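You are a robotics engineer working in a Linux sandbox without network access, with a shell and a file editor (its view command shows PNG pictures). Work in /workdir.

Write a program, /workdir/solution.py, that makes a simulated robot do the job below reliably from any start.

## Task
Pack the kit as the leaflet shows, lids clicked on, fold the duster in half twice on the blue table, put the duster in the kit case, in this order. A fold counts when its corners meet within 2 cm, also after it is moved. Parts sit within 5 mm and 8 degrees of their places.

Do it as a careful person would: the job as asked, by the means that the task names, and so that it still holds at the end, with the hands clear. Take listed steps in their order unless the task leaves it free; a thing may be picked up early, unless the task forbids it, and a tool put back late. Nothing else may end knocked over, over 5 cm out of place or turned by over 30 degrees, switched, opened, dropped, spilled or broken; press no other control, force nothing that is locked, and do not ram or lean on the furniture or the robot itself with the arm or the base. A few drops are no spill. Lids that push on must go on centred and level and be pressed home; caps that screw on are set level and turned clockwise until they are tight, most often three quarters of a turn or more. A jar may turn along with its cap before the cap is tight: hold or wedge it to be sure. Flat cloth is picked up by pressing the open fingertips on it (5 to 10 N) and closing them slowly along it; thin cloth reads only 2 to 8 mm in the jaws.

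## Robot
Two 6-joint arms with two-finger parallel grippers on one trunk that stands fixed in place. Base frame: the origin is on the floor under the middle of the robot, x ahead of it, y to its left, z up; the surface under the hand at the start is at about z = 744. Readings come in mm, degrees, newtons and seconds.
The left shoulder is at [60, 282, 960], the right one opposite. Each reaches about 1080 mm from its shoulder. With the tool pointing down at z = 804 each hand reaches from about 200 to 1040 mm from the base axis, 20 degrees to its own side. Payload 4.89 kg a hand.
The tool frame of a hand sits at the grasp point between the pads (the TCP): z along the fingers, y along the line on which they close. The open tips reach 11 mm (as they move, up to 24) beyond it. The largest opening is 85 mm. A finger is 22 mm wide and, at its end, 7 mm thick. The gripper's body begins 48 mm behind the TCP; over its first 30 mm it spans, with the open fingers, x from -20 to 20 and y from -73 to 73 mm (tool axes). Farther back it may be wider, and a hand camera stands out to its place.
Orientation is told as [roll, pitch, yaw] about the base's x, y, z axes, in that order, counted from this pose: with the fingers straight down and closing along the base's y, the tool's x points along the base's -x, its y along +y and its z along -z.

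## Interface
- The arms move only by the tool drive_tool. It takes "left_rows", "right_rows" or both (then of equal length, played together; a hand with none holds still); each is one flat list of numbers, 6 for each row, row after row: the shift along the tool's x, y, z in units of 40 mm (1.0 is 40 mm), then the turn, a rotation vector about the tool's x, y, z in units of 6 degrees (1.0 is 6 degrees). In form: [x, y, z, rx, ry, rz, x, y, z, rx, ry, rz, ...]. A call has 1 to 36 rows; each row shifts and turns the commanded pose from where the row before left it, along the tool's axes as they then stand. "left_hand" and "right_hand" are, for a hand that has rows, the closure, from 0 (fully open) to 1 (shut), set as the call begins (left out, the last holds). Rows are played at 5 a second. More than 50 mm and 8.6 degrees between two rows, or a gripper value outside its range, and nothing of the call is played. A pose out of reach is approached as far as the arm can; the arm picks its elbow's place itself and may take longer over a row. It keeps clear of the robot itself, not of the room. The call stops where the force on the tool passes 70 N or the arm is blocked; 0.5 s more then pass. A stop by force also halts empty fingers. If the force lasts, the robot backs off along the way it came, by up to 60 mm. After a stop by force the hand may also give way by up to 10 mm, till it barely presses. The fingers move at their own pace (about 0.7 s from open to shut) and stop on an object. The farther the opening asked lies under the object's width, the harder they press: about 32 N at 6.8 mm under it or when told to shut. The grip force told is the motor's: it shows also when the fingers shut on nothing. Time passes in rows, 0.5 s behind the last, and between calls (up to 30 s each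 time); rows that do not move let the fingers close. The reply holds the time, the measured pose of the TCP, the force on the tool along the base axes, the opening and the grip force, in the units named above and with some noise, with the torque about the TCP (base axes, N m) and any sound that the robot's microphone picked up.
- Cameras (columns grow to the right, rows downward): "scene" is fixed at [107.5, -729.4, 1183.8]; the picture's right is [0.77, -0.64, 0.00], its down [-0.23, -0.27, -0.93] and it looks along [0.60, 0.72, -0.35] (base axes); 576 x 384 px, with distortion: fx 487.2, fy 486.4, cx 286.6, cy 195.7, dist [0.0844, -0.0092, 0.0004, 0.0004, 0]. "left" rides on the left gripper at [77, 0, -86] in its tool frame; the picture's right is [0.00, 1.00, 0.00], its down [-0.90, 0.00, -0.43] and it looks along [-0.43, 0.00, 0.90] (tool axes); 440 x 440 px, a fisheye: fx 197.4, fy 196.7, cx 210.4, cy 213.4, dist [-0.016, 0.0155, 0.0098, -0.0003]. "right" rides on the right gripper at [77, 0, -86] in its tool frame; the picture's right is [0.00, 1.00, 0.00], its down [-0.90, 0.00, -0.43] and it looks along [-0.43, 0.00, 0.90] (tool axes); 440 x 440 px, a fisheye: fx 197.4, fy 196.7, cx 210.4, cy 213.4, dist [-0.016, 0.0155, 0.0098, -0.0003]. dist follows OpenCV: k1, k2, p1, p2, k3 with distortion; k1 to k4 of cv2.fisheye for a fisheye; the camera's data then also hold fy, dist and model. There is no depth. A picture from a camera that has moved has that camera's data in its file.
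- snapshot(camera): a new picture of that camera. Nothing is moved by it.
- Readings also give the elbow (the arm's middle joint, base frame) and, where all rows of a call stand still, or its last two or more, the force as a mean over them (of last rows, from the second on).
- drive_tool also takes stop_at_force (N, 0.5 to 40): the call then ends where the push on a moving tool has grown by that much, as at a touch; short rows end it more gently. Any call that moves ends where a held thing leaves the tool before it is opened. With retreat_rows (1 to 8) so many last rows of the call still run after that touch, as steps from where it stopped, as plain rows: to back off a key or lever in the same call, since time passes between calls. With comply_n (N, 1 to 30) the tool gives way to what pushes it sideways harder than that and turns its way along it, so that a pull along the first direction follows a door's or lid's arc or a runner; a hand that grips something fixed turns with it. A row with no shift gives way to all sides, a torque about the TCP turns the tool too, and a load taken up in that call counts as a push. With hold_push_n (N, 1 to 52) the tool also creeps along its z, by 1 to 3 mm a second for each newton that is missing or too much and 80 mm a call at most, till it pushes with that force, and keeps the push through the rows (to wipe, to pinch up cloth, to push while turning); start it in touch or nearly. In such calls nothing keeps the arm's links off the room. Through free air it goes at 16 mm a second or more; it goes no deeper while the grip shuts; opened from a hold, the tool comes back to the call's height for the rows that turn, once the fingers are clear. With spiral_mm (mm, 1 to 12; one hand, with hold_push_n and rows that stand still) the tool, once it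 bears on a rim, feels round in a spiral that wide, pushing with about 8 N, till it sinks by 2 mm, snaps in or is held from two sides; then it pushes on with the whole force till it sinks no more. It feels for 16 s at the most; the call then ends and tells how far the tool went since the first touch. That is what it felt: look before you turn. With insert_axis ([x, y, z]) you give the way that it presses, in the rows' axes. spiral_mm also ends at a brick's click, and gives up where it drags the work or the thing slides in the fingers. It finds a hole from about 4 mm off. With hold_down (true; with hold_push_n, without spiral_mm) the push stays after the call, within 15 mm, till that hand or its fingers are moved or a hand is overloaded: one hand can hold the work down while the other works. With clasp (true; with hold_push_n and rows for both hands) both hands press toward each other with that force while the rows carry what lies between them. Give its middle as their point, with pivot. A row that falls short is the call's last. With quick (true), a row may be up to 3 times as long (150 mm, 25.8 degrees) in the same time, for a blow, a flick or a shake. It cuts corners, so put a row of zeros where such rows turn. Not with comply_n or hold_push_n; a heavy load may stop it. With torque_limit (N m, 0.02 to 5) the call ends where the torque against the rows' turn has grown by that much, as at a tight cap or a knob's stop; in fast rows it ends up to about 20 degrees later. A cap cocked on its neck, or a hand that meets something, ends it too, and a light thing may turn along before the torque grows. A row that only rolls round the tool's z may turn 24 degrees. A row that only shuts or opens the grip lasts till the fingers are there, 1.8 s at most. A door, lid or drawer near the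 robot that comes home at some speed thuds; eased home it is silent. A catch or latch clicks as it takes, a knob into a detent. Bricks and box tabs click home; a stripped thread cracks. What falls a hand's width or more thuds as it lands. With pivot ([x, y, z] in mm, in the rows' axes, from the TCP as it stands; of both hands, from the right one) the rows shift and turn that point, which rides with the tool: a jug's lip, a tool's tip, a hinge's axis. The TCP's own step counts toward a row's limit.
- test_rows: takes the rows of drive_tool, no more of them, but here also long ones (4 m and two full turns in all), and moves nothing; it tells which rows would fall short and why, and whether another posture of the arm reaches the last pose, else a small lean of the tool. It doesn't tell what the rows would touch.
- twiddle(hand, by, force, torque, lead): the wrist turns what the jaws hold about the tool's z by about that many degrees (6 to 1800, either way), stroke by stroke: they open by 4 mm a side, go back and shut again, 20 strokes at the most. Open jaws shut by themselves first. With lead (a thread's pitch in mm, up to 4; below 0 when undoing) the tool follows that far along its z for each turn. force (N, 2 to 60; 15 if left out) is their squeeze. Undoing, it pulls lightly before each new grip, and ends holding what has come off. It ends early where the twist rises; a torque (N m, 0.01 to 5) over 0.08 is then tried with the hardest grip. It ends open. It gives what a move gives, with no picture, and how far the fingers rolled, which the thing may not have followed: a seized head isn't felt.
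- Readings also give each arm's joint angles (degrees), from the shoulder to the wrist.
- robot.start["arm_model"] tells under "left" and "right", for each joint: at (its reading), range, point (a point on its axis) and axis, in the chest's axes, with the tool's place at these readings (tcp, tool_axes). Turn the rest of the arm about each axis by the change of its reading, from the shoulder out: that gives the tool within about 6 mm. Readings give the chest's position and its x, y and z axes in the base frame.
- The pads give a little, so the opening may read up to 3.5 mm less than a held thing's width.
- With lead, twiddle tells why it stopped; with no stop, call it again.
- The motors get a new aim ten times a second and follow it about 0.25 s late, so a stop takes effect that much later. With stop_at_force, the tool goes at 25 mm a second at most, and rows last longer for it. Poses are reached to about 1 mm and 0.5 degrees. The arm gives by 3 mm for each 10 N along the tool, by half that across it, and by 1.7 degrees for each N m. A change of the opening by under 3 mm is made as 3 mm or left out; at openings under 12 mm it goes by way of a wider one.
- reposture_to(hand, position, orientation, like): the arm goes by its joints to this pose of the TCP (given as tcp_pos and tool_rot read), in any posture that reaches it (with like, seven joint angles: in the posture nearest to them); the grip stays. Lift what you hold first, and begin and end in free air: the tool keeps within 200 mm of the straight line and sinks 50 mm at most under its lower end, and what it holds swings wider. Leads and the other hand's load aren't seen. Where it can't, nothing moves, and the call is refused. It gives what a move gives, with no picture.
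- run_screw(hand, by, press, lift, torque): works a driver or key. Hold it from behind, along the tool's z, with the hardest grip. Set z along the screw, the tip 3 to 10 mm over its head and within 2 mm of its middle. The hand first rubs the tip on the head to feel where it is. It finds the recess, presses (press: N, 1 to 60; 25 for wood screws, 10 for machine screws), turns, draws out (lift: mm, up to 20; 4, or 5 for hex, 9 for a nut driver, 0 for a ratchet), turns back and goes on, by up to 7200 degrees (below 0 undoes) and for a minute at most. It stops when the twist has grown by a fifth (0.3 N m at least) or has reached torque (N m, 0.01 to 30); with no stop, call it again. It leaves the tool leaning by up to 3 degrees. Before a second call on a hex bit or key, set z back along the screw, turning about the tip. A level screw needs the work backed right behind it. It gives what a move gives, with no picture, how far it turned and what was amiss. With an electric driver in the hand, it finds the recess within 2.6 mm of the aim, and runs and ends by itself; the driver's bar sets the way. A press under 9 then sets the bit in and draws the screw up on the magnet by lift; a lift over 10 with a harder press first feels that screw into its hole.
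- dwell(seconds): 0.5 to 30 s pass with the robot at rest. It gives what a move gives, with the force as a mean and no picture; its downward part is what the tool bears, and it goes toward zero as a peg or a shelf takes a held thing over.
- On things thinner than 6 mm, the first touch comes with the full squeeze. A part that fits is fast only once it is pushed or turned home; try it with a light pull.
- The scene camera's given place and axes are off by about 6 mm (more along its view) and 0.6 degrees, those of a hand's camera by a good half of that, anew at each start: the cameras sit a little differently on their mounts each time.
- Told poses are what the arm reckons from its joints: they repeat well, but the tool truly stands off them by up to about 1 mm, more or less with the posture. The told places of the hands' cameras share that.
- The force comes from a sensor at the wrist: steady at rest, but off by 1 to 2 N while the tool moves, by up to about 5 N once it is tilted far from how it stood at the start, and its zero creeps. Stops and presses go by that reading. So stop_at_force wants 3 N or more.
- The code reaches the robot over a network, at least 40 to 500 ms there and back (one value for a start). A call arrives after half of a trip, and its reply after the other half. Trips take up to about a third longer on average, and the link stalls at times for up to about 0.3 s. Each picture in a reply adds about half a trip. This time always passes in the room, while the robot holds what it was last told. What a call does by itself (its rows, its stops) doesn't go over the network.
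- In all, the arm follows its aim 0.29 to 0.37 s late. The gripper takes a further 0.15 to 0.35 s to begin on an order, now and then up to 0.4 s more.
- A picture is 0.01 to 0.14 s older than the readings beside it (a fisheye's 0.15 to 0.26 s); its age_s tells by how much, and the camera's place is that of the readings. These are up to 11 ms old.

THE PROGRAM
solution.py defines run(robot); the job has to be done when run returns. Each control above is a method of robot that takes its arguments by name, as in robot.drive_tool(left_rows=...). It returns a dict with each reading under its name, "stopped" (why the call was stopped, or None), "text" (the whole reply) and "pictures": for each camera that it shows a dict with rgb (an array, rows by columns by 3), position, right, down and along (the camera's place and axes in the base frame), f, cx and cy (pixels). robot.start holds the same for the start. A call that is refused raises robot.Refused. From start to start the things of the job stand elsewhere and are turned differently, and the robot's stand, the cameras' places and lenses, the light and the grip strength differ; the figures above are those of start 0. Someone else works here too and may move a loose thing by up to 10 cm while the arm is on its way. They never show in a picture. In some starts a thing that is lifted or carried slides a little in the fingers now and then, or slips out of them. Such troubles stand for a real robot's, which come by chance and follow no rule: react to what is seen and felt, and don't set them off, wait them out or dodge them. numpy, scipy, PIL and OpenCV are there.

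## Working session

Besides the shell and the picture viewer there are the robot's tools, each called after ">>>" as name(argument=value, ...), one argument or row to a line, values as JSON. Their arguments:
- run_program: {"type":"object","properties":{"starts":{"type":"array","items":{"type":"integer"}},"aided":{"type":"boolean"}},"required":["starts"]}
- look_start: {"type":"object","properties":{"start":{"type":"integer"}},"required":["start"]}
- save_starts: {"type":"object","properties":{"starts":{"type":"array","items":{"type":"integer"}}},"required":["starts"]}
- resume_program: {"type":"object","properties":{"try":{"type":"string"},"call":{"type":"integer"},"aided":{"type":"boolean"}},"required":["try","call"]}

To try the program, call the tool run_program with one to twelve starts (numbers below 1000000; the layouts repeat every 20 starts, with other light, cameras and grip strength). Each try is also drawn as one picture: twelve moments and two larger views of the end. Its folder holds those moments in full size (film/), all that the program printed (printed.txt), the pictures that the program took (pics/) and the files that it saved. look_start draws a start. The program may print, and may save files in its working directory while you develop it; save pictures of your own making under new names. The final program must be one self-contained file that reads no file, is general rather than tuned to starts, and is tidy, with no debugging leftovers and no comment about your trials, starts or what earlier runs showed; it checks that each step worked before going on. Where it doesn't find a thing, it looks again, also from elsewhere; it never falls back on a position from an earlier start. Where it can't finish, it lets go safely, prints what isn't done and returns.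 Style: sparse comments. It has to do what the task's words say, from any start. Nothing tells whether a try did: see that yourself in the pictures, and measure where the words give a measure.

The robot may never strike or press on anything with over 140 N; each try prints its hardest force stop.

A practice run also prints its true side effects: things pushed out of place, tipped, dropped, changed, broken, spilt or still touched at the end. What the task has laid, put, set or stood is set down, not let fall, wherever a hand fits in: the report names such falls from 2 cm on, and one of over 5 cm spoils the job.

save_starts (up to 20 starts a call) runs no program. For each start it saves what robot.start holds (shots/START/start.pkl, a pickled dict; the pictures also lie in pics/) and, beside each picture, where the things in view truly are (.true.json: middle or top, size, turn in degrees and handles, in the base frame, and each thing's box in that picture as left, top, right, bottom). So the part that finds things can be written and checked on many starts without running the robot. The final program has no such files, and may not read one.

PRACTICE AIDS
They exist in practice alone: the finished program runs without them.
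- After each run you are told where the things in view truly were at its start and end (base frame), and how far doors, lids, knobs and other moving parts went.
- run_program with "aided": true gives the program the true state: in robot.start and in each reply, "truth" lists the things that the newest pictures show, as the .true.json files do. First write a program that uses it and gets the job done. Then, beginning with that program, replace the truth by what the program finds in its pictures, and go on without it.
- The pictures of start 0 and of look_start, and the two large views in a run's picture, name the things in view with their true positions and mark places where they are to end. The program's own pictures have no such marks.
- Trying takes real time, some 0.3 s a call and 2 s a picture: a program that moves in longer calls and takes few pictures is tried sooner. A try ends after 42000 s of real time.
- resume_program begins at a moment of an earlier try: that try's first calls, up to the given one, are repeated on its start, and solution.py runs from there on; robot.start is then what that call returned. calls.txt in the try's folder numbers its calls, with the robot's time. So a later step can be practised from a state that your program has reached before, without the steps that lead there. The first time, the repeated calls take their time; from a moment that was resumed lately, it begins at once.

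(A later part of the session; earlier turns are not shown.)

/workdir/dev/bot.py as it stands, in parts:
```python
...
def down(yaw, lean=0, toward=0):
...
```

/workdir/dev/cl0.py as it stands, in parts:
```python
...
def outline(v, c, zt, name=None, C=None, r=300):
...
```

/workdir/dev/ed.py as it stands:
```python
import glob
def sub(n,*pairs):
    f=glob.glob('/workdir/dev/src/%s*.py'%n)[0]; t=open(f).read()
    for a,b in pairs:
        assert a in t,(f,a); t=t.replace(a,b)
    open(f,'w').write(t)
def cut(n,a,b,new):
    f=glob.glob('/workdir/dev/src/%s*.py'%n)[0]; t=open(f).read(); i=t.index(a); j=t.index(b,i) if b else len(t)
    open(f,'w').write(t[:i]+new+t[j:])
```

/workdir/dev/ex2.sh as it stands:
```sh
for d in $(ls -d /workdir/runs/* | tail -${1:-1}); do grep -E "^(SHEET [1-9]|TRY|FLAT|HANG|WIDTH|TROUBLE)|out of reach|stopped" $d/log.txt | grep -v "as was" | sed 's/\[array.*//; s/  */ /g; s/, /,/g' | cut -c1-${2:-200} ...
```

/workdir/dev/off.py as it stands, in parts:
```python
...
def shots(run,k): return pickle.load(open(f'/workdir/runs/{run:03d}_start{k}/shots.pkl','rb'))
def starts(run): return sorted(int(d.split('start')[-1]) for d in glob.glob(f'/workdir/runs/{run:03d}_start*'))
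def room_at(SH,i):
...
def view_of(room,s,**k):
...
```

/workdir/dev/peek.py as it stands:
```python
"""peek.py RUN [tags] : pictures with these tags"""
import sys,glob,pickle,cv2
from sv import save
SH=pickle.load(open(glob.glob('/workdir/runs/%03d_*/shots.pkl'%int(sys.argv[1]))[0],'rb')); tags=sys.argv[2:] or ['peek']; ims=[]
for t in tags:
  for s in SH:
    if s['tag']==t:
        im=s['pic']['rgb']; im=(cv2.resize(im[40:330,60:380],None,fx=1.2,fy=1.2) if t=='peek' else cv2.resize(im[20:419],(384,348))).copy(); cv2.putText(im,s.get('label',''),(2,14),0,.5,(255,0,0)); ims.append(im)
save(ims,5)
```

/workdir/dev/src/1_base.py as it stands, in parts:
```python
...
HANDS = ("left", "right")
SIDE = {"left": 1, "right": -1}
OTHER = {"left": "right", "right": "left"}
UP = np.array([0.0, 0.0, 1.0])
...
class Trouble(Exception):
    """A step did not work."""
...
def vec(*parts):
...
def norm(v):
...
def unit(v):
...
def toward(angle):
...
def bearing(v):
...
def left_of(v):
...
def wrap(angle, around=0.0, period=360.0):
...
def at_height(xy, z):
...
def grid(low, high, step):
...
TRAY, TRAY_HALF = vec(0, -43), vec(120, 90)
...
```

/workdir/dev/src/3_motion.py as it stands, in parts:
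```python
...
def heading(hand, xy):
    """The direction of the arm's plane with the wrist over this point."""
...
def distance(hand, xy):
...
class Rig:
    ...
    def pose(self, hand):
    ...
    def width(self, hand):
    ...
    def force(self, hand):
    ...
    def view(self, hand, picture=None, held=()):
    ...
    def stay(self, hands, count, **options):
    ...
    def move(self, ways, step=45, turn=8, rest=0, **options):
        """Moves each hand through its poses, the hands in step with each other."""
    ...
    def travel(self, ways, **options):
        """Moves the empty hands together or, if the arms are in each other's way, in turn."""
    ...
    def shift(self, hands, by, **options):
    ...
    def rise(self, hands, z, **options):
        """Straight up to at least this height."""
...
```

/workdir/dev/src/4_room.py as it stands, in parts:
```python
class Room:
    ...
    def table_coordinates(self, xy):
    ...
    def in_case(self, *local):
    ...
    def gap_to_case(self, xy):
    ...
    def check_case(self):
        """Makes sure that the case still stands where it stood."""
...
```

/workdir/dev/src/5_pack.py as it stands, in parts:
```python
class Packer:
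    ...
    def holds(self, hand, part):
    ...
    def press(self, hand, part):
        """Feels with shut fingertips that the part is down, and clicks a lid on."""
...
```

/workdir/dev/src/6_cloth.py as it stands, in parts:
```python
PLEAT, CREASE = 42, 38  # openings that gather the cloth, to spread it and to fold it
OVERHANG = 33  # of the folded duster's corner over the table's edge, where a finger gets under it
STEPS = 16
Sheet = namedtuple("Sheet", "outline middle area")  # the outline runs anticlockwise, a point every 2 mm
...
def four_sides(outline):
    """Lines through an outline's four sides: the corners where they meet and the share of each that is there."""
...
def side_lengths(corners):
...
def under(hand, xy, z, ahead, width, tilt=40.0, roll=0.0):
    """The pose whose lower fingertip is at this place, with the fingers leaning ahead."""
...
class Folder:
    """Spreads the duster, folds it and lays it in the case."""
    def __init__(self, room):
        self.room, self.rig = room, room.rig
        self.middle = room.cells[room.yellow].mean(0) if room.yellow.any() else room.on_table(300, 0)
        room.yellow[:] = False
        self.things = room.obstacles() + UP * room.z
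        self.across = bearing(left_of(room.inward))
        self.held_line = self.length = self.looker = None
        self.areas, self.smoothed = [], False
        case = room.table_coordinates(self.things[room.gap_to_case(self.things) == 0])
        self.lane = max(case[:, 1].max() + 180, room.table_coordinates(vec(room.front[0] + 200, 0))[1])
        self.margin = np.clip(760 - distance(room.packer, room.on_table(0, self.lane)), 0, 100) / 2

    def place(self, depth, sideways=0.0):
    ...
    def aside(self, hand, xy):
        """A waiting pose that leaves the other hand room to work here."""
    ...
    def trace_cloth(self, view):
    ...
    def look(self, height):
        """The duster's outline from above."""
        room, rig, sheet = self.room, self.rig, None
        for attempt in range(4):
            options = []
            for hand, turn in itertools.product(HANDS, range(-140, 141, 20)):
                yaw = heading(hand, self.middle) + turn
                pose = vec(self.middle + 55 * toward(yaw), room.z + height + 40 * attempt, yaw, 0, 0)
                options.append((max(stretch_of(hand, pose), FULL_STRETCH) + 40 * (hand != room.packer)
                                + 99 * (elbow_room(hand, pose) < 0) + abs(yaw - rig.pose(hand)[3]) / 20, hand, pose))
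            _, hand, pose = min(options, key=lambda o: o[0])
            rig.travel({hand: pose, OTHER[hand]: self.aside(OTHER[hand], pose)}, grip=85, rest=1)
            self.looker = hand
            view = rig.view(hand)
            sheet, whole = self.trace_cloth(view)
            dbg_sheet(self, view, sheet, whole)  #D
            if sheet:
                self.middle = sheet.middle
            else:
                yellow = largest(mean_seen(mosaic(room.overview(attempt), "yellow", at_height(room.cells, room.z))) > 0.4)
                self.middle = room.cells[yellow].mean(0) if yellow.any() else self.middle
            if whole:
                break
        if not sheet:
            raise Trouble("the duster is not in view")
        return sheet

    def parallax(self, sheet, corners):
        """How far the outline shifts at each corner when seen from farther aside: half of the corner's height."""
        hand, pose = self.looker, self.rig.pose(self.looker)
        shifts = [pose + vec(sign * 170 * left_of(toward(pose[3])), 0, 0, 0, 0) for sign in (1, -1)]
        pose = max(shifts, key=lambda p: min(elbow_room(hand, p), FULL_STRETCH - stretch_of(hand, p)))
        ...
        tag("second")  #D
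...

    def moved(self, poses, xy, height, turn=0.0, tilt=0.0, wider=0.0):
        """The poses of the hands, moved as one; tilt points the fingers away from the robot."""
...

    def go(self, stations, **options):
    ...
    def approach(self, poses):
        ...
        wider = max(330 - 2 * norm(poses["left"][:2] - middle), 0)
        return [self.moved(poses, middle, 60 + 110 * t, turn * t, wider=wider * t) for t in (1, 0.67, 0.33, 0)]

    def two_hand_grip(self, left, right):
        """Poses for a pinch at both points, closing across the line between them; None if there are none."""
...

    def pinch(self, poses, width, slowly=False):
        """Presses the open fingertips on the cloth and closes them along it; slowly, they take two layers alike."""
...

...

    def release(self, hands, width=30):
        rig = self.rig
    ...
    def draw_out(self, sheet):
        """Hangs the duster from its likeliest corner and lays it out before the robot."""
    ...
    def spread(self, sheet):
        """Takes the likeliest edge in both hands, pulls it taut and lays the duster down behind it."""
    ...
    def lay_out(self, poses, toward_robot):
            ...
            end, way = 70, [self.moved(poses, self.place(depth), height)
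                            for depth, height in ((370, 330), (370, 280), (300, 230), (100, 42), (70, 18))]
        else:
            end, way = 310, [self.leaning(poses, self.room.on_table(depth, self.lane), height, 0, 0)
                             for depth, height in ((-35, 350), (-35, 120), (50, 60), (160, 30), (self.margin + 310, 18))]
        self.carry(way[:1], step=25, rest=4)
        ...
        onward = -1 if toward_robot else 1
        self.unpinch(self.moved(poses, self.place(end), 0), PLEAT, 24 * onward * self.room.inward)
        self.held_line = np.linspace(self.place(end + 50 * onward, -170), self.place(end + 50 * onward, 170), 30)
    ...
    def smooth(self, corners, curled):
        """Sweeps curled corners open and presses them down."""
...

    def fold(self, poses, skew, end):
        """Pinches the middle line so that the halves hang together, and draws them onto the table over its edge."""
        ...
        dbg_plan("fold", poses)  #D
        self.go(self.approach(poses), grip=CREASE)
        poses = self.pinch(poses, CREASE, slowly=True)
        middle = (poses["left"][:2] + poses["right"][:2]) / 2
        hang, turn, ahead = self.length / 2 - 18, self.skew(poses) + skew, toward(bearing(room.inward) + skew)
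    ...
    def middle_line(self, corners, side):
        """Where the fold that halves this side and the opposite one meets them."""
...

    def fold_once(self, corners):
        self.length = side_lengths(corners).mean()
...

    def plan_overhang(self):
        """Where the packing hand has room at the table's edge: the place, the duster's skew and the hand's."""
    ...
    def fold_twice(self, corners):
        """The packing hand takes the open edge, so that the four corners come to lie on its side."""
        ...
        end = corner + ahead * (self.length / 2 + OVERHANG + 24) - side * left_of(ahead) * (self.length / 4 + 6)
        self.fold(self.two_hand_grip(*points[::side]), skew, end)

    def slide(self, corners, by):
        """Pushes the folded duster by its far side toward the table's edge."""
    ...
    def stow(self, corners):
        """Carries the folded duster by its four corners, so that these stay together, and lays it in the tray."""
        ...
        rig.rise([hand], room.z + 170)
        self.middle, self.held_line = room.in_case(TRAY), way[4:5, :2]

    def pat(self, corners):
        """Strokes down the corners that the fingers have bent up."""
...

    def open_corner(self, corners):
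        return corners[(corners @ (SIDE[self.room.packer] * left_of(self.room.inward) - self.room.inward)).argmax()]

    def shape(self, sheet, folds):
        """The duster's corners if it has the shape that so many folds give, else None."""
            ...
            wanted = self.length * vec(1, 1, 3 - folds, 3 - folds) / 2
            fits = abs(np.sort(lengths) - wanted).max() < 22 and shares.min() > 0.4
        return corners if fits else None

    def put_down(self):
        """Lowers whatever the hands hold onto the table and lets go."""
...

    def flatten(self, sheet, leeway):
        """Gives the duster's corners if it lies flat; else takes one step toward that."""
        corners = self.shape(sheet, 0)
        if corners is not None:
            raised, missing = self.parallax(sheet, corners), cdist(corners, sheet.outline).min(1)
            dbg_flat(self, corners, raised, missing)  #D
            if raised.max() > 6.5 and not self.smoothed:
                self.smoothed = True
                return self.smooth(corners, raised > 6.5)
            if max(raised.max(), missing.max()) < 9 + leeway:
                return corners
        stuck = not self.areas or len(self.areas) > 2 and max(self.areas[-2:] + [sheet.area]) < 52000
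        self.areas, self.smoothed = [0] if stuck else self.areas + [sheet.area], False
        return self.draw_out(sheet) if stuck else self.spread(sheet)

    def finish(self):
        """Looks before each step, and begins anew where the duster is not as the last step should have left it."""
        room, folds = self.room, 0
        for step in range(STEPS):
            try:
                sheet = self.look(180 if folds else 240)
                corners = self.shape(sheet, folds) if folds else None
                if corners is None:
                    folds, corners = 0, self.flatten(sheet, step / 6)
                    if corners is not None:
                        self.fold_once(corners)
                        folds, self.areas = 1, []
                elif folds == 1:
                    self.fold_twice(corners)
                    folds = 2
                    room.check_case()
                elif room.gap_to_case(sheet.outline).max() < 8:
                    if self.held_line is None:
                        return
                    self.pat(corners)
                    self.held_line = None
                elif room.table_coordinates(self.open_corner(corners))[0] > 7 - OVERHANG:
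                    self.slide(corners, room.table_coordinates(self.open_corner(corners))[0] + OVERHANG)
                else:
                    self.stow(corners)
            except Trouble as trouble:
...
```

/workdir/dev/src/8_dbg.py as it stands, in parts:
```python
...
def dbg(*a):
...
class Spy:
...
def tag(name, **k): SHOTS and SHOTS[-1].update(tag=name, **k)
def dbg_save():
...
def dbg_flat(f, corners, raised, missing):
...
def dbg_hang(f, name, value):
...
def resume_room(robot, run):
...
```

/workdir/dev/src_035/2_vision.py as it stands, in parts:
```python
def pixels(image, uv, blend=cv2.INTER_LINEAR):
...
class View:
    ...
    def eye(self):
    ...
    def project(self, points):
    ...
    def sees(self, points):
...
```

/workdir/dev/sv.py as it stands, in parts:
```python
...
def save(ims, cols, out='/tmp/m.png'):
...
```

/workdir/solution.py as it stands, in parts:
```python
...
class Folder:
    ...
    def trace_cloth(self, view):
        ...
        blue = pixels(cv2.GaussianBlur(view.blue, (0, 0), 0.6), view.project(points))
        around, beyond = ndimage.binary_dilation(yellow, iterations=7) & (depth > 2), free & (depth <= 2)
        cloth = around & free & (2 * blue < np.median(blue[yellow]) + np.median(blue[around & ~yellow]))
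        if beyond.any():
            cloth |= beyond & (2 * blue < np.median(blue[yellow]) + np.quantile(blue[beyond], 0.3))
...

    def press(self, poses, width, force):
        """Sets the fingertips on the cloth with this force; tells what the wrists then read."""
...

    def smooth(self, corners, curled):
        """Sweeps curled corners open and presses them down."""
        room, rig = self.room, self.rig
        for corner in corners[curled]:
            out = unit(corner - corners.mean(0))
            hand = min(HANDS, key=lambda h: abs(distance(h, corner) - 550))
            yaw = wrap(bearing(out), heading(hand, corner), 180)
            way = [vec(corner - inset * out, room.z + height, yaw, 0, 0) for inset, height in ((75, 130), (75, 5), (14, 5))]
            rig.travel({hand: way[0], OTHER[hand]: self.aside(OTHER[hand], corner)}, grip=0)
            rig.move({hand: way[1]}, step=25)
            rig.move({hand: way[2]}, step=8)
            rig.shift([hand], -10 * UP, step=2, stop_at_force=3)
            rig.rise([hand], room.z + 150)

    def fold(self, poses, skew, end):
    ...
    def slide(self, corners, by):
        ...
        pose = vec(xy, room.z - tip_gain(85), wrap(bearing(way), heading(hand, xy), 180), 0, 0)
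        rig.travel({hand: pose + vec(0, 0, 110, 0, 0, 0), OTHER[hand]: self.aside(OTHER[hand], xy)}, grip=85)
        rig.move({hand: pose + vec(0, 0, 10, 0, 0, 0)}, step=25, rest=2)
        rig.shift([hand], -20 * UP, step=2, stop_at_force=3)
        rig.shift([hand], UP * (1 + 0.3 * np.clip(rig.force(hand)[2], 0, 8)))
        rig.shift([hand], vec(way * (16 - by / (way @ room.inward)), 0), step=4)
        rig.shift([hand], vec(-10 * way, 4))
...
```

View /tmp/m.png

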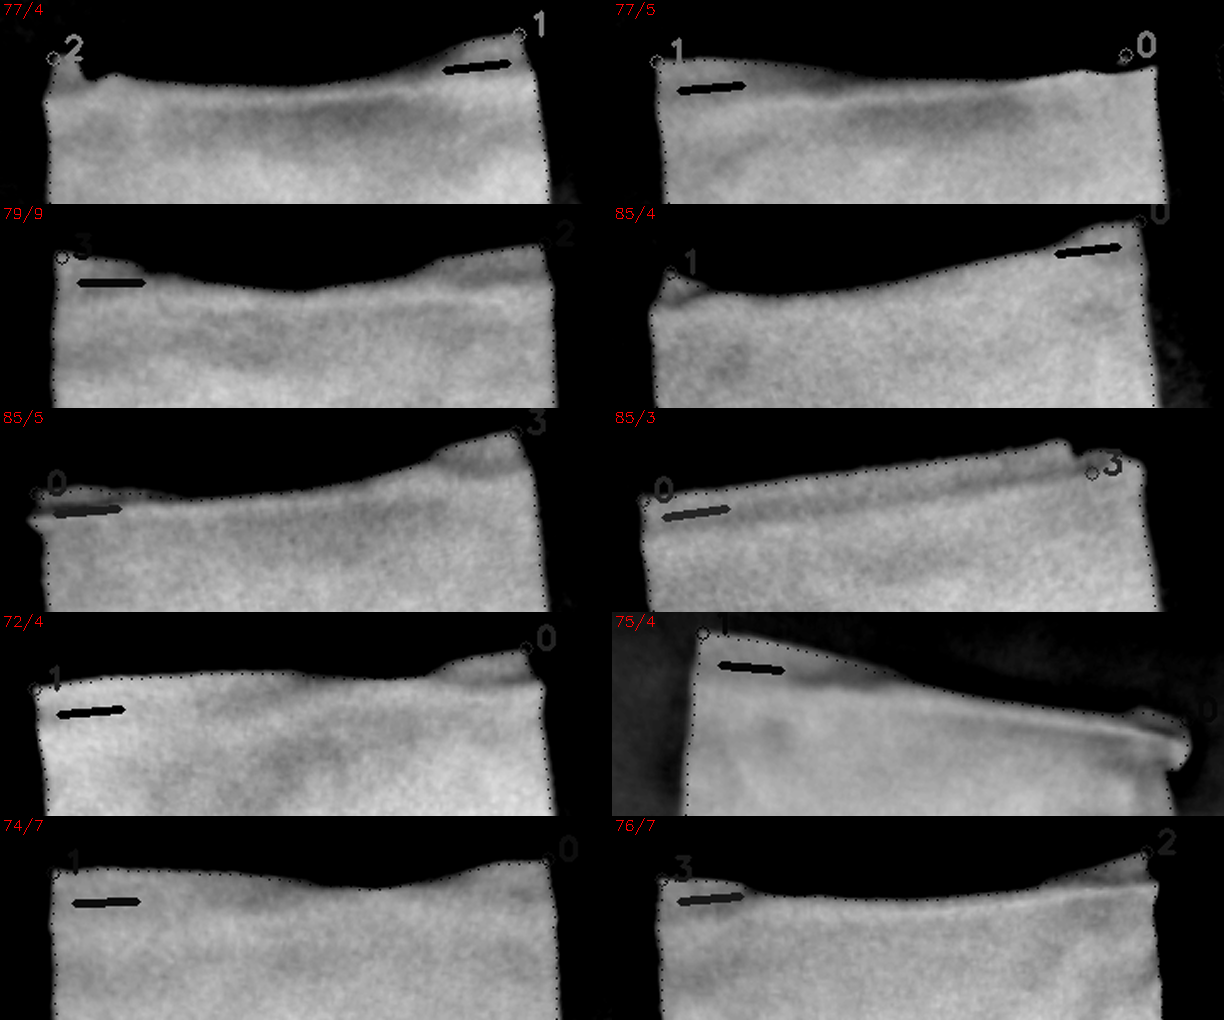

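```bash
cd /workdir && cp -r dev/src dev/src_046 && cp dev/exp.py dev/exp055.py && cd dev && python3 - <<'E'
from ed import *
sub('6',
("""        self.held_line = self.length = self.looker = None
        self.areas, self.smoothed = [], False
        case = room.table_coordinates(self.things[room.gap_to_case(self.things) == 0])
        self.lane = max(case[:, 1].max() + 180, room.table_coordinates(vec(room.front[0] + 200, 0))[1])
""","""        self.held_line = self.length = None
        self.areas, self.smoothed, self.grips = [], False, 0
        side, kit = -SIDE[room.packer], self.things[room.gap_to_case(self.things) == 0]
        clear = side * room.table_coordinates(kit)[:, 1] + np.where(kit[:, 2] < room.z + 70, 180, 250)
        self.lane = side * max(clear.max(), side * room.table_coordinates(vec(room.front[0] + 200, 0))[1])
"""),
("            self.looker = hand\n",""),
("""        return [self.moved(poses, middle, 60 + 110 * t, turn * t, wider=wider * t) for t in (1, 0.67, 0.33, 0)]
""","""        return [self.moved(poses, middle, 150 + 20 * t, turn * t, wider=wider * t) for t in (1, 0.67, 0.33, 0)]
"""),
("((-35, 350), (-35, 120), (50, 60), (160, 30), (self.margin + 310, 18))]","((-35, 350), (-35, 120), (50, 60), (self.margin + 295, 44), (self.margin + 310, 18))]"),
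("(100, 42), (70, 18))]","(95, 48), (70, 18))]"),
("PLEAT, 24 * onward * self.room.inward)","PLEAT, onward=onward * self.room.inward)"),
("""            options = [self.leaning""","""            options = [self.leaning""") if 0 else ("STEPS = 16","STEPS = 22"),
("    def fold(self, poses, skew, end):","    def fold(self, poses, skew, end, width=CREASE, force=8, thickness=0):"),
("""        self.go(self.approach(poses), grip=CREASE)
        poses = self.pinch(poses, CREASE, slowly=True)
""","""        self.go(self.approach(poses), grip=width)
        poses = self.pinch(poses, width, force, thickness, slowly=True)
"""),
("""        self.fold(self.two_hand_grip(*points[::side]), skew, end)
""","""        width, force = CREASE + (0, 4, 2, 7)[self.grips % 4], 11 if self.grips else 8
        self.grips += 1
        self.fold(self.two_hand_grip(*points[::side]), skew, end, width, force, thickness=3.7 - 0.14 * self.grips)
"""))
cut('6','    def parallax(','    def moved(','''    def curls(self, corners):
        """How far each corner falls short of its place and how high it stands, from a picture from either side."""
        room, rig, juts = self.room, self.rig, []
        out, left = unit(corners - self.middle), left_of(room.inward)
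        rig.travel({hand: vec(self.middle + 58 * room.inward + 135 * SIDE[hand] * left, room.z + 150,
                              bearing(room.inward), -20 * SIDE[hand] * left) for hand in HANDS}, rest=1)
        for hand in HANDS:
            sheet, _ = self.trace_cloth(rig.view(hand))
            tag("second", middle=self.middle); dbg("whole", _)  #D
            if not sheet:
                raise Trouble("the duster is not in view")
            juts.append((sheet.outline @ out.T).max(0) - (four_sides(sheet.outline)[0] @ out.T).max(0))
        near, far = np.where(out @ left > 0, juts, juts[::-1])
        return -near, far - near

''')
cut('6','    def pinch(','    def release(','''    def pinch(self, poses, width, force=7, thickness=0, slowly=False):
        """Presses the open fingertips on the cloth and closes them along it; slowly, they take two layers alike."""
        rig, hands = self.rig, list(poses)
        push = self.press(poses, width, force)
        for opening in range(width - 5, 12, -6) if slowly else ():
            rig.stay(hands, 2, grip=opening, hold_push_n=push)
        rig.stay(hands, 5, grip=0, hold_push_n=push)
        rig.shift(hands, UP * 14, step=7)
        dbg("WIDTH", [rig.width(hand) for hand in hands])  #D
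        if not all(self.holds(hand) for hand in hands) or thickness and rig.width(self.room.packer) < thickness:
            self.unpinch(poses, width + 6, force)
            raise Trouble("the fingers missed the duster, or a layer of it")
        return {hand: rig.pose(hand) for hand in hands}

    def unpinch(self, poses, width, force=4, onward=None):
        """Opens the fingers while they press on the cloth, which pulls the pinched pleat flat."""
        rig, hands = self.rig, list(poses)
        push = self.press(poses, 0, force)
        for opening in np.linspace(0, width, 4)[1:]:
            rig.stay(hands, 3, grip=opening, hold_push_n=push)
        for stroke in () if onward is None else (-18, 52):
            rig.shift(hands, vec(stroke * onward, 0), step=6, hold_push_n=push)
        rig.shift(hands, 30 * UP, step=10)
        rig.rise(hands, self.room.z + 150)

''')
cut('6','    def fold_once(','    def plan_overhang(','''    def fold_once(self, corners, curls):
        """Folds the way round that leaves curled corners inside, and else with the least turning."""
        self.length, out = side_lengths(corners).mean(), unit(corners - corners.mean(0))
        curled = np.maximum(curls - 7, 0) @ out

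        def cost(line):
            left = unit(line[0] - line[1])
            return curled @ (2 * left_of(left) - SIDE[self.room.packer] * left) - 4 * left @ toward(self.across)

        lines = sorted((self.middle_line(corners, side)[::order] for side in (0, 1) for order in (1, -1)), key=cost)
        grips = (self.two_hand_grip(*(line + 14 * unit(line[::-1] - line))) for line in lines)
        self.fold(next(filter(None, grips), None), 0, self.place(190))

''')
cut('6','    def pat(','    def open_corner(','')
sub('6',("self.middle, self.held_line = room.in_case(TRAY), way[4:5, :2]","room.check_case()\n        self.middle = room.in_case(TRAY)"))
cut('6','    def flatten(',None,'''    def flatten(self, sheet, leeway):
        """Gives the duster's corners and their curls if it lies flat; else takes one step toward that."""
        corners = self.shape(sheet, 0)
        if corners is not None:
            short, raised = self.curls(corners)
            dbg_flat(self, corners, raised, short)  #D
            curls = np.maximum(short, raised)
            if curls.max() > 8 and not self.smoothed:
                self.smoothed = True
                return self.smooth(corners, curls > 8)
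            if short.max() < 10 + leeway:
                return corners, curls
        stuck = not self.areas or len(self.areas) > 2 and max(self.areas[-2:] + [sheet.area]) < 52000
        self.areas, self.smoothed = [0] if stuck else self.areas + [sheet.area], False
        return self.draw_out(sheet) if stuck else self.spread(sheet)

    def finish(self):
        """Looks before each step, and begins anew where the duster is not as the last step should have left it."""
        room, folds, leeway = self.room, 0, 20
        for step in range(STEPS):
            try:
                sheet = self.look(180 if folds else 240)
                corners, leeway = self.shape(sheet, folds, leeway) if folds else None, 20
                if corners is None:
                    folds = 0
                    flat = self.flatten(sheet, step / 6)
                    if flat:
                        self.fold_once(*flat)
                        folds, self.areas, self.grips = 1, [], 0
                elif folds == 1:
                    self.fold_twice(corners)
                    folds, leeway = 2, 11 + step / 10
                    room.check_case()
                elif room.gap_to_case(sheet.outline).max() < 8:
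                    return
                elif room.table_coordinates(self.open_corner(corners))[0] > 7 - OVERHANG:
                    self.slide(corners, room.table_coordinates(self.open_corner(corners))[0] + OVERHANG)
                else:
                    self.stow(corners)
            except Trouble as trouble:
                dbg("TROUBLE", "duster", trouble)  #D
                self.put_down()
        raise Trouble("the duster is not folded and in the case")
''')
sub('6',("    def shape(self, sheet, folds):","    def shape(self, sheet, folds, leeway=0):"),
("""            fits = abs(np.sort(lengths) - wanted).max() < 22 and shares.min() > 0.4
""","""            excess = np.sort(cv2.minAreaRect(sheet.outline.astype(np.float32))[1]) - wanted[1:3]
            fits = abs(np.sort(lengths) - wanted).max() < 22 and shares.min() > 0.4 and excess.max() < leeway
"""))
E
cd ..; grep -h "SHAPE 2" runs/04[78]_*/log.txt runs/055*/log.txt runs/04[25]_*/log.txt
cat > dev/exp.py <<'E'
def job():
    L = open('/workdir/dev/queue.txt').read().strip().split('\n'); open('/workdir/dev/queue.txt', 'w').write('\n'.join(L[1:] or L)); dbg('TRY', L[0]); return eval('dict(%s)' % L[0])
class F(Folder):
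    def sweep(self, corners, curled, kind):
        room, rig = self.room, self.rig
        for corner in corners[curled]:
            out = unit(corner - corners.mean(0))
            hand = min(HANDS, key=lambda h: abs(distance(h, corner) - 550))
            if kind == 'rise':
                start = vec(corner - 60 * out, room.z + 2, wrap(bearing(out), heading(hand, corner), 180), 0, 0); w = 0
                path = ((0, 1), (15, 1), (42, 8), (55, 6), (62, 1))
            else:
                w = 45; start = under(hand, corner - 50 * out, room.z + 6, out, w, 30); start[3] = wrap(start[3], heading(hand, corner), 180)
                path = ((0, 1), (15, 1), (35, 3), (50, 1), (65, 1))
            rig.travel({hand: start + vec(0, 0, 130, 0, 0, 0), OTHER[hand]: self.aside(OTHER[hand], corner)}, grip=w)
            rig.move({hand: start + vec(0, 0, 10, 0, 0, 0)}, step=25, rest=2); rig.view(hand); tag('peek', label='before')
            rig.shift([hand], -20 * UP, step=2, stop_at_force=3)
            base = rig.pose(hand) + vec(0, 0, 0.3 * np.clip(rig.force(hand)[2], 0, 8), 0, 0, 0); dbg('TRY touch', base[2] - start[2])
            rig.move({hand: [base + vec(a * out, h, 0, 0, 0) for a, h in path]}, step=4)
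            dbg_hang(self, kind, 0)
            rig.move({hand: [rig.pose(hand) + vec(0, 0, 40, 0, 0, 0), start + vec(0, 0, 40, 0, 0, 0)]}, rest=1); rig.view(hand); tag('peek', label=kind)
            rig.rise([hand], room.z + 150)
def run(robot):
    robot = Spy(robot)
    try:
        room = resume_room(robot, 46); f = F(room); rig = room.rig; J = job(); f.middle = f.place(200)
        for kind in J['kinds'] + [None]:
            corners = four_sides(f.look(240).outline)[0]; short, raised = f.curls(corners); dbg_flat(f, corners, raised, short)
            if kind: f.sweep(corners, np.maximum(short, raised) > 7, kind)
    except Trouble as t:
        dbg('TROUBLE', t)
    finally:
        dbg_save()
E
python3 dev/build.py exp; echo "kinds=['rise','wedge']" > dev/queue.txt; python3 dev/dry.py 46 101 5 6; grep -E "FLAT|TRY" /tmp/dry_start101/log.txt
```

```text
SHAPE 2 [154.3  146.06 150.13 150.97] [1.01 1.01 1.01 1.01] [4.73 3.9  2.14 1.98] [150.82 154.62] 294
SHAPE 2 [149.69 146.12 151.82 156.26] [0.95 1.01 1.01 1.01] [9.18 3.34 2.46 3.22] [152.8  155.22] 294
SHAPE 2 [156.   145.54 150.   152.38] [1.01 1.02 1.01 1.  ] [5.74 3.01 1.92 1.61] [151.87 156.19] 294
SHAPE 2 [154.91 149.12 149.19 147.  ] [1.02 1.   1.   1.02] [3.83 4.24 2.97 3.92] [149.66 155.66] 293.53
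SHAPE 2 [157.22 149.19 146.27 148.21] [1.01 0.99 1.01 1.01] [4.94 4.53 1.56 4.34] [150.53 156.73] 293.53
SHAPE 2 [148.74 146.58 154.15 147.05] [1.05 1.02 1.   1.03] [4.6  3.79 2.92 4.72] [149.65 155.8 ] 293.53
1706 lines
50
    715.9 l [562.9, 
TRY kinds=['rise','wedge']
FLAT [ 0. -0. -0.  0.] [ 7. 10.  5.  3.] z [13.  8.  1.  1.] off [10. 19.  2.  1.]
TRY touch -0.87
FLAT [-0. -0. -1. -0.] [ 3. 10.  4.  3.] z [10.  8.  1.  1.] off [ 5. 19.  2.  1.]
TRY touch -0.88
FLAT [-0. -0. -1. -0.] [ 3. 10.  4.  3.] z [10.  8.  1.  1.] off [ 5. 19.  2.  1.]
```

>>> resume_program(
  try="046_start101",
  call=291,
  aided=true,
)

```text
start 101: the program ran to its end; ended at 726 s after 34 calls; force stops 0; side effects: none; picture: runs/056_start101/film.png
truly, at the start (base frame, mm): kit case middle [505.0, -304.0, 755.0], turned -7.0 degrees; cleaner bottle middle [279.0, 344.0, 792.0], turned -115.0 degrees; suede brush middle [378.0, 441.0, 760.0], turned 18.0 degrees; brown cream jar middle [420.0, 230.0, 764.0], turned 57.0 degrees; black cream jar middle [583.0, 37.0, 764.0], turned -106.0 degrees; bottle cap middle [406.0, 552.0, 755.0], turned -115.0 degrees; brown jar lid middle [310.0, -22.0, 749.0], turned 93.0 degrees; black jar lid middle [431.0, -18.0, 749.0], turned 61.0 degrees; duster middle [544.0, 387.0, 764.0], its own corners [[471.0, 454.0, 746.0], [528.0, 376.0, 743.0], [500.0, 349.0, 780.0], [600.0, 489.0, 743.0]], 28% lying open; blue table top [592.0, 63.0, 743.0], turned -93.0 degrees; kit case top [499.0, -352.0, 747.0], turned -7.0 degrees; kit leaflet middle [813.0, -101.0, 869.0], turned -89.0 degrees
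truly, at the end (base frame, mm): kit case middle [505.0, -304.0, 755.0], turned -7.0 degrees; cleaner bottle middle [410.0, -188.0, 803.0], turned -174.0 degrees; suede brush middle [625.0, -216.0, 770.0], turned -7.0 degrees; brown cream jar middle [478.0, -195.0, 774.0], turned 0.0 degrees; black cream jar middle [555.0, -204.0, 774.0], turned -124.0 degrees; bottle cap middle [410.0, -188.0, 845.0], turned 161.0 degrees; brown jar lid middle [478.0, -195.0, 793.0], turned 45.0 degrees; black jar lid middle [555.0, -204.0, 793.0], turned 20.0 degrees; duster middle [499.0, 31.0, 744.0], its own corners [[352.0, -109.0, 753.0], [637.0, -115.0, 753.0], [651.0, 173.0, 743.0], [359.0, 184.0, 743.0]], 99% lying open; blue table top [592.0, 63.0, 743.0], turned -93.0 degrees; kit case top [499.0, -352.0, 747.0], turned -7.0 degrees; kit leaflet middle [813.0, -101.0, 869.0], turned -89.0 degrees
```

```bash
cd /workdir; sh dev/ex2.sh 1; grep whole runs/056*/log.txt | xargs; cd dev; python3 peek.py 56 peek second
```

```text
TRY kinds=['rise','wedge']
FLAT [ 7. -3. -1. -1.] [ 7. 11. 4. 3.] z [13. 8. 1. 1.] off [ 9. 19. 3. 1.]
TRY touch -0.67
HANG rise 0 tip 221.83 [[123,-184,1],[402,-162,8],[412,113,1],[118,110,1]] 10:280 20:414 21:275 30:294 31:392 32:293
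TRY touch -0.28
HANG rise 0 tip 2.33 [[129,-185,11],[419,-178,2],[412,113,1],[120,108,1]] 10:290 20:411 21:291 30:293 31:413 32:292
SHEET 1 True 86251 [[129,-185,11],[414,-175,11],[412,113,1],[120,108,1]] 10:285 20:411 21:288 30:293 31:408 32:292 0.99
FLAT [ 5. -9. -2. -0.] [6. 6. 3. 3.] z [11. 11. 1. 1.] off [7. 8. 1. 2.]
SHEET 2 True 86487 [[129,-185,11],[414,-175,11],[412,113,1],[120,108,1]] 10:285 20:411 21:288 30:293 31:408 32:292 0.99
FLAT [ 6. -9. -4. -1.] [5. 6. 3. 3.] z [11. 11. 1. 1.] off [7. 8. 2. 1.]
whole True whole True whole True whole True whole True whole True
```

View /tmp/m.png

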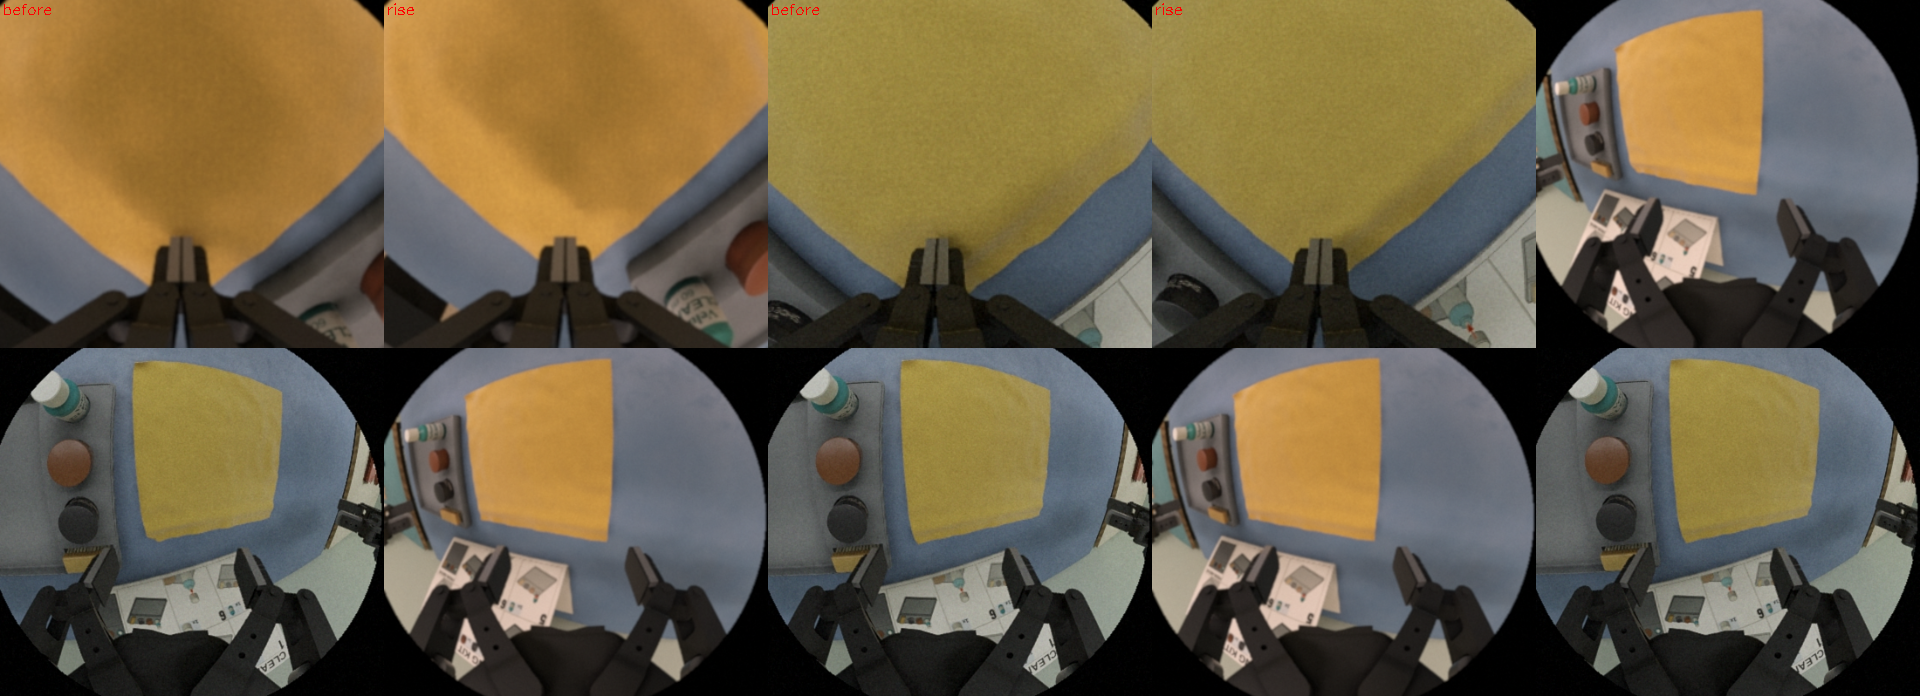

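```bash
cd /workdir; cat > /tmp/a.py <<'E'
import sys; sys.path[:0]=['/workdir/dev']
from off import *
SH=shots(56,101); ims=[]
for i,s in enumerate(SH):
    if s['tag']!='second' or len(ims)>=16: continue
    room=room_at(SH,i); f=Folder.__new__(Folder); f.room=room; f.middle=s['middle']; v=view_of(room,s); sh,_=f.trace_cloth(v); cs,_=four_sides(sh.outline)
    for c in cs:
        G=grid(c-40,c+40,.4)[::-1,::-1]; im=np.clip(pixels(v.rgb,v.project(at_height(G,room.z+2))),0,255).astype(np.uint8).copy()
        px=lambda q:(int(round((c[1]+40-q[1])/.4)),int(round((c[0]+40-q[0])/.4)))
        for q in sh.outline: cv2.circle(im,px(q),1,(0,0,0),-1)
        cv2.circle(im,px(c),3,(255,255,255),1)
        for q in s['T']['duster']['own_corners']:
            q=vec(q); q2=v.eye+(q-v.eye)*(v.eye[2]-room.z-2)/(v.eye[2]-q[2]); cv2.circle(im,px(q2),3,(255,0,0),1)
        ims.append(im)
save(ims,8)
E
python3 /tmp/a.py
```

```text
(no output)
```

View /tmp/m.png

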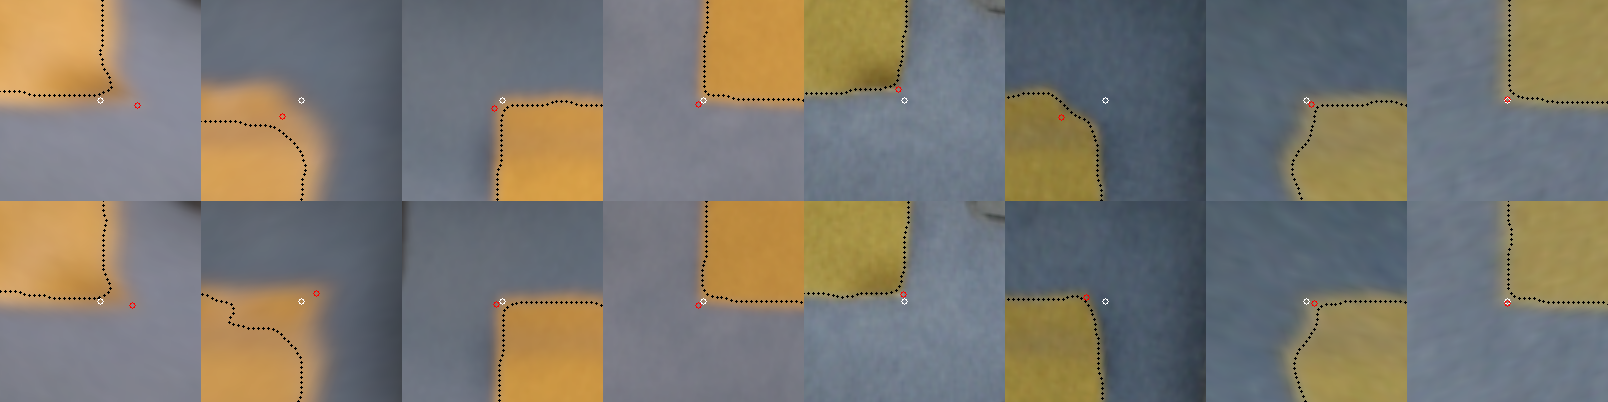

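```bash
cd /workdir && cat > /tmp/b.py <<'E'
import sys; sys.path[:0]=['/workdir/dev']
from off import *
R=[]
for run in (35,46):
  for k in starts(run):
    SH=shots(run,k); i0=next(i for i,s in enumerate(SH) if s['tag']=='survey'); room=room_at(SH,i0); row=[k]
    for h in HANDS:
        W=[]
        for i,s in enumerate(SH):
            if s['hand']!=h or not (i<8 or s['tag'] in('sheet',)) or 'duster' not in s['T']: continue
            v=view_of(room,s); c=vec(s['T']['duster']['centre']); P=at_height(grid(c[:2]-130,c[:2]+130,6).reshape(-1,2),c[2]); P=P[v.sees(P)&(room.table_coordinates(P)[:,0]>15)&(room.gap_to_case(P)>30)]
            if i<8: P=P[norm(P-c)<55]
            if len(P)<50 or norm(v.eye-c)>550: continue
            q=pixels(v.chroma.astype(np.float32),v.project(P))-v.camera.tint; q=q[q[:,0]>0.75*np.quantile(q[:,0],.9)]; W.append(vec(np.median(q,0),np.quantile(q[:,1],.05)))
        row+=list(np.min(W,0)) if W else [9,9,9]
        row+=list(room.rig.cameras[h].tint)
    R.append(row)
R=np.array(R); R=np.vstack([R[:,:6],R[:,[0,6,7,8,9,10]]]); print(R[np.argsort(R[:,2])][:12]); print(np.median(R,0), R.min(0))
E
python3 /tmp/b.py
```

```text
[[ 73.     0.04  -0.01  -0.02  -0.19   0.1 ]
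 [ 79.     0.06  -0.01  -0.01  -0.24   0.06]
 [ 80.     0.06  -0.    -0.01  -0.24   0.  ]
 [ 78.     0.03  -0.    -0.01  -0.24   0.1 ]
 [ 60.     0.08   0.    -0.    -0.26   0.07]
 [ 68.     0.34   0.01   0.01  -0.27  -0.01]
 [ 71.     0.98   0.19   0.05  -0.27   0.06]
 [101.     1.12   0.21   0.13  -0.14  -0.02]
 [ 67.     1.1    0.23   0.17  -0.3    0.02]
 [ 72.     1.16   0.24   0.16  -0.4   -0.01]
 [ 60.     1.08   0.25   0.18  -0.31   0.02]
 [ 64.     1.16   0.25   0.18  -0.32   0.11]]
[72.5   1.3   0.35  0.24 -0.28  0.03] [60.    0.03 -0.01 -0.02 -0.43 -0.05]
```

```bash
cd /workdir && cp solution.py /tmp/old_solution.py && cd dev && python3 - <<'E'
from ed import *
sub('6',
("""        around, beyond = ndimage.binary_dilation(yellow, iterations=7) & (depth > 2), free & (depth <= 2)
        cloth = around & free & (2 * blue < np.median(blue[yellow]) + np.median(blue[around & ~yellow]))
""","""        around, beyond = ndimage.binary_dilation(yellow, iterations=12) & ~yellow, free & (depth <= 2)
        cloth = free & ~beyond & (2 * blue < np.median(blue[yellow]) + np.quantile(blue[around], 0.6))
"""))
cut('6','    def smooth(','    def fold(','''    def smooth(self, corners, curled):
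        """Opens curled corners with a rising stroke and presses them down."""
        room, rig = self.room, self.rig
        for corner in corners[curled]:
            out = unit(corner - corners.mean(0))
            hand = min(HANDS, key=lambda h: abs(distance(h, corner) - 550))
            start = vec(corner - 60 * out, room.z, wrap(bearing(out), heading(hand, corner), 180), 0, 0)
            rig.travel({hand: start + vec(0, 0, 150, 0, 0, 0), OTHER[hand]: self.aside(OTHER[hand], corner)}, grip=0)
            start = self.touch(hand, start)
            rig.move({hand: [start + vec(along * out, up, 0, 0, 0)
                             for along, up in ((0, 1), (15, 1), (42, 8), (52, 6), (56, 0))]}, step=4)
            rig.rise([hand], room.z + 150)

''')
sub('6',("""        rig.move({hand: pose + vec(0, 0, 10, 0, 0, 0)}, step=25, rest=2)
        rig.shift([hand], -20 * UP, step=2, stop_at_force=3)
        rig.shift([hand], UP * (1 + 0.3 * np.clip(rig.force(hand)[2], 0, 8)))
""","""        rig.move({hand: self.touch(hand, pose) + vec(0, 0, 1, 0, 0, 0)})
"""),
("    def press(self, poses, width, force):",'''    def touch(self, hand, pose):
        """Goes down to the pose; gives the one at which the fingertips just touch there."""
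        rig = self.rig
        rig.move({hand: pose + vec(0, 0, 12, 0, 0, 0)}, step=25, rest=2)
        rig.shift([hand], -22 * UP, step=2, stop_at_force=3)
        return rig.pose(hand) + vec(0, 0, 0.3 * np.clip(rig.force(hand)[2], 0, 8), 0, 0, 0)

    def press(self, poses, width, force):'''),
("pose + vec(0, 0, 110, 0, 0, 0), OTHER","pose + vec(0, 0, 150, 0, 0, 0), OTHER"))
E
cd ..; python3 dev/build.py; cat > /tmp/c.py <<'E'
import sys; sys.path[:0]=['/workdir/dev','/tmp']
from off import *
import old_solution as O
for k in starts(46):
    SH=shots(46,k); out=[]
    for i,s in enumerate(SH):
        if s['tag']!='sheet': continue
        room=room_at(SH,i); f=Folder.__new__(Folder); f.room=room; f.middle=s['middle']; v=view_of(room,s)
        a,wa=f.trace_cloth(v); b,wb=O.Folder.trace_cloth(f,v); D=cdist(a.outline,b.outline); out.append('%d%s'%(max(D.min(0).max(),D.min(1).max()),'' if wa==wb else '!'))
    print(k,*out)
E
python3 /tmp/c.py; python3 /tmp/a.py
```

```text
1690 lines
72 11 2 1 1 1 1 1 1 1 1 1 3 1 1 1 1
73 3 2 1 28 1 1 1 1 0 1 0
74 1 0 1 1 1 1 1 1 1 1 1 1 1 1 1 1
75 36 2 1 1 1 1 1 0 1 0 0
76 1 1 1 1 1 1 1 1 1 1 0 1 1 1 1 1
77 1 1 1 1 1 1 1 1 1 1 1 1 1 1 1 1
78 10 1 1 1 1 1 1 0 1 0
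79 1 1 1 2 1 1 2 1 1 1 1 1 1 1 0 0
80 1 1 1 1 1 0 0 0 0
84 3 1 1 1 1 1 0 0 0 1 0
85 5 1 1 1 1 1 1 1 1 0 1 1 1
101 51 1 1 1 1 1 1 1 1 1 1 1 1 1 1 1
```

View /tmp/m.png

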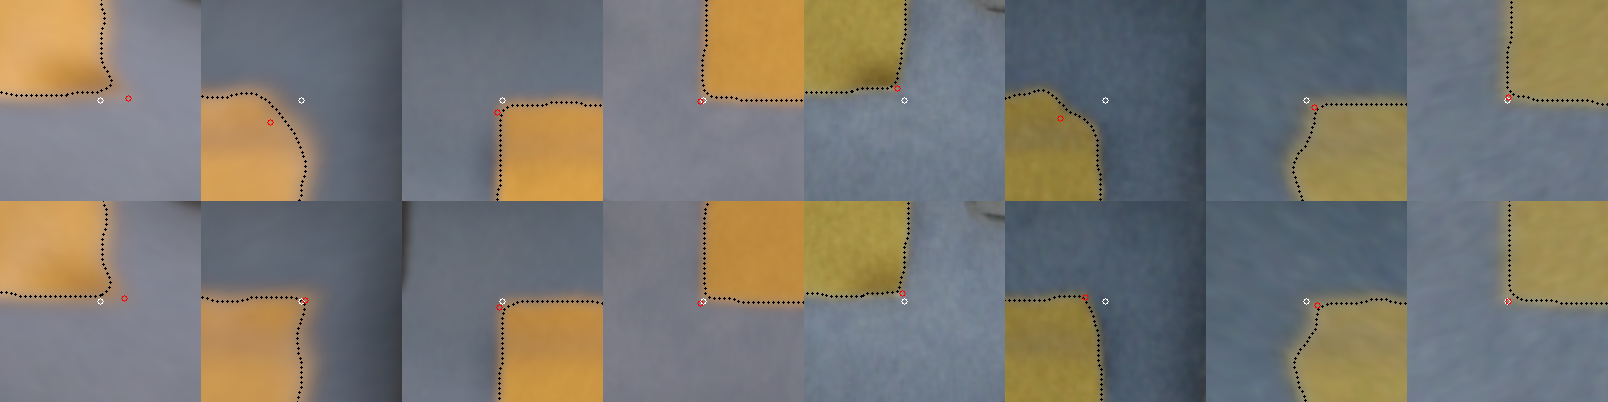

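```bash
cd /workdir && cat > /tmp/c.py <<'E'
import sys; sys.path[:0]=['/workdir/dev','/tmp']
from off import *
import old_solution as O
ims=[]
for k,n in ((72,0),(73,3),(75,0),(101,0)):
    SH=shots(46,k); i=[i for i,s in enumerate(SH) if s['tag']=='sheet'][n]; s=SH[i]
    room=room_at(SH,i); f=Folder.__new__(Folder); f.room=room; f.middle=s['middle']; v=view_of(room,s)
    a,wa=f.trace_cloth(v); b,wb=O.Folder.trace_cloth(f,v); c=a.middle
    G=grid(c-210,c+210,1.4)[::-1,::-1]; im=np.clip(pixels(v.rgb,v.project(at_height(G,room.z+2))),0,255).astype(np.uint8).copy()
    px=lambda q:(int(round((c[1]+210-q[1])/1.4)),int(round((c[0]+210-q[0])/1.4)))
    for q in b.outline: cv2.circle(im,px(q),0,(255,0,0),-1)
    for q in a.outline: cv2.circle(im,px(q),0,(0,0,0),-1)
    ims.append(im)
save(ims,4)
E
python3 /tmp/c.py
```

```text
(no output)
```

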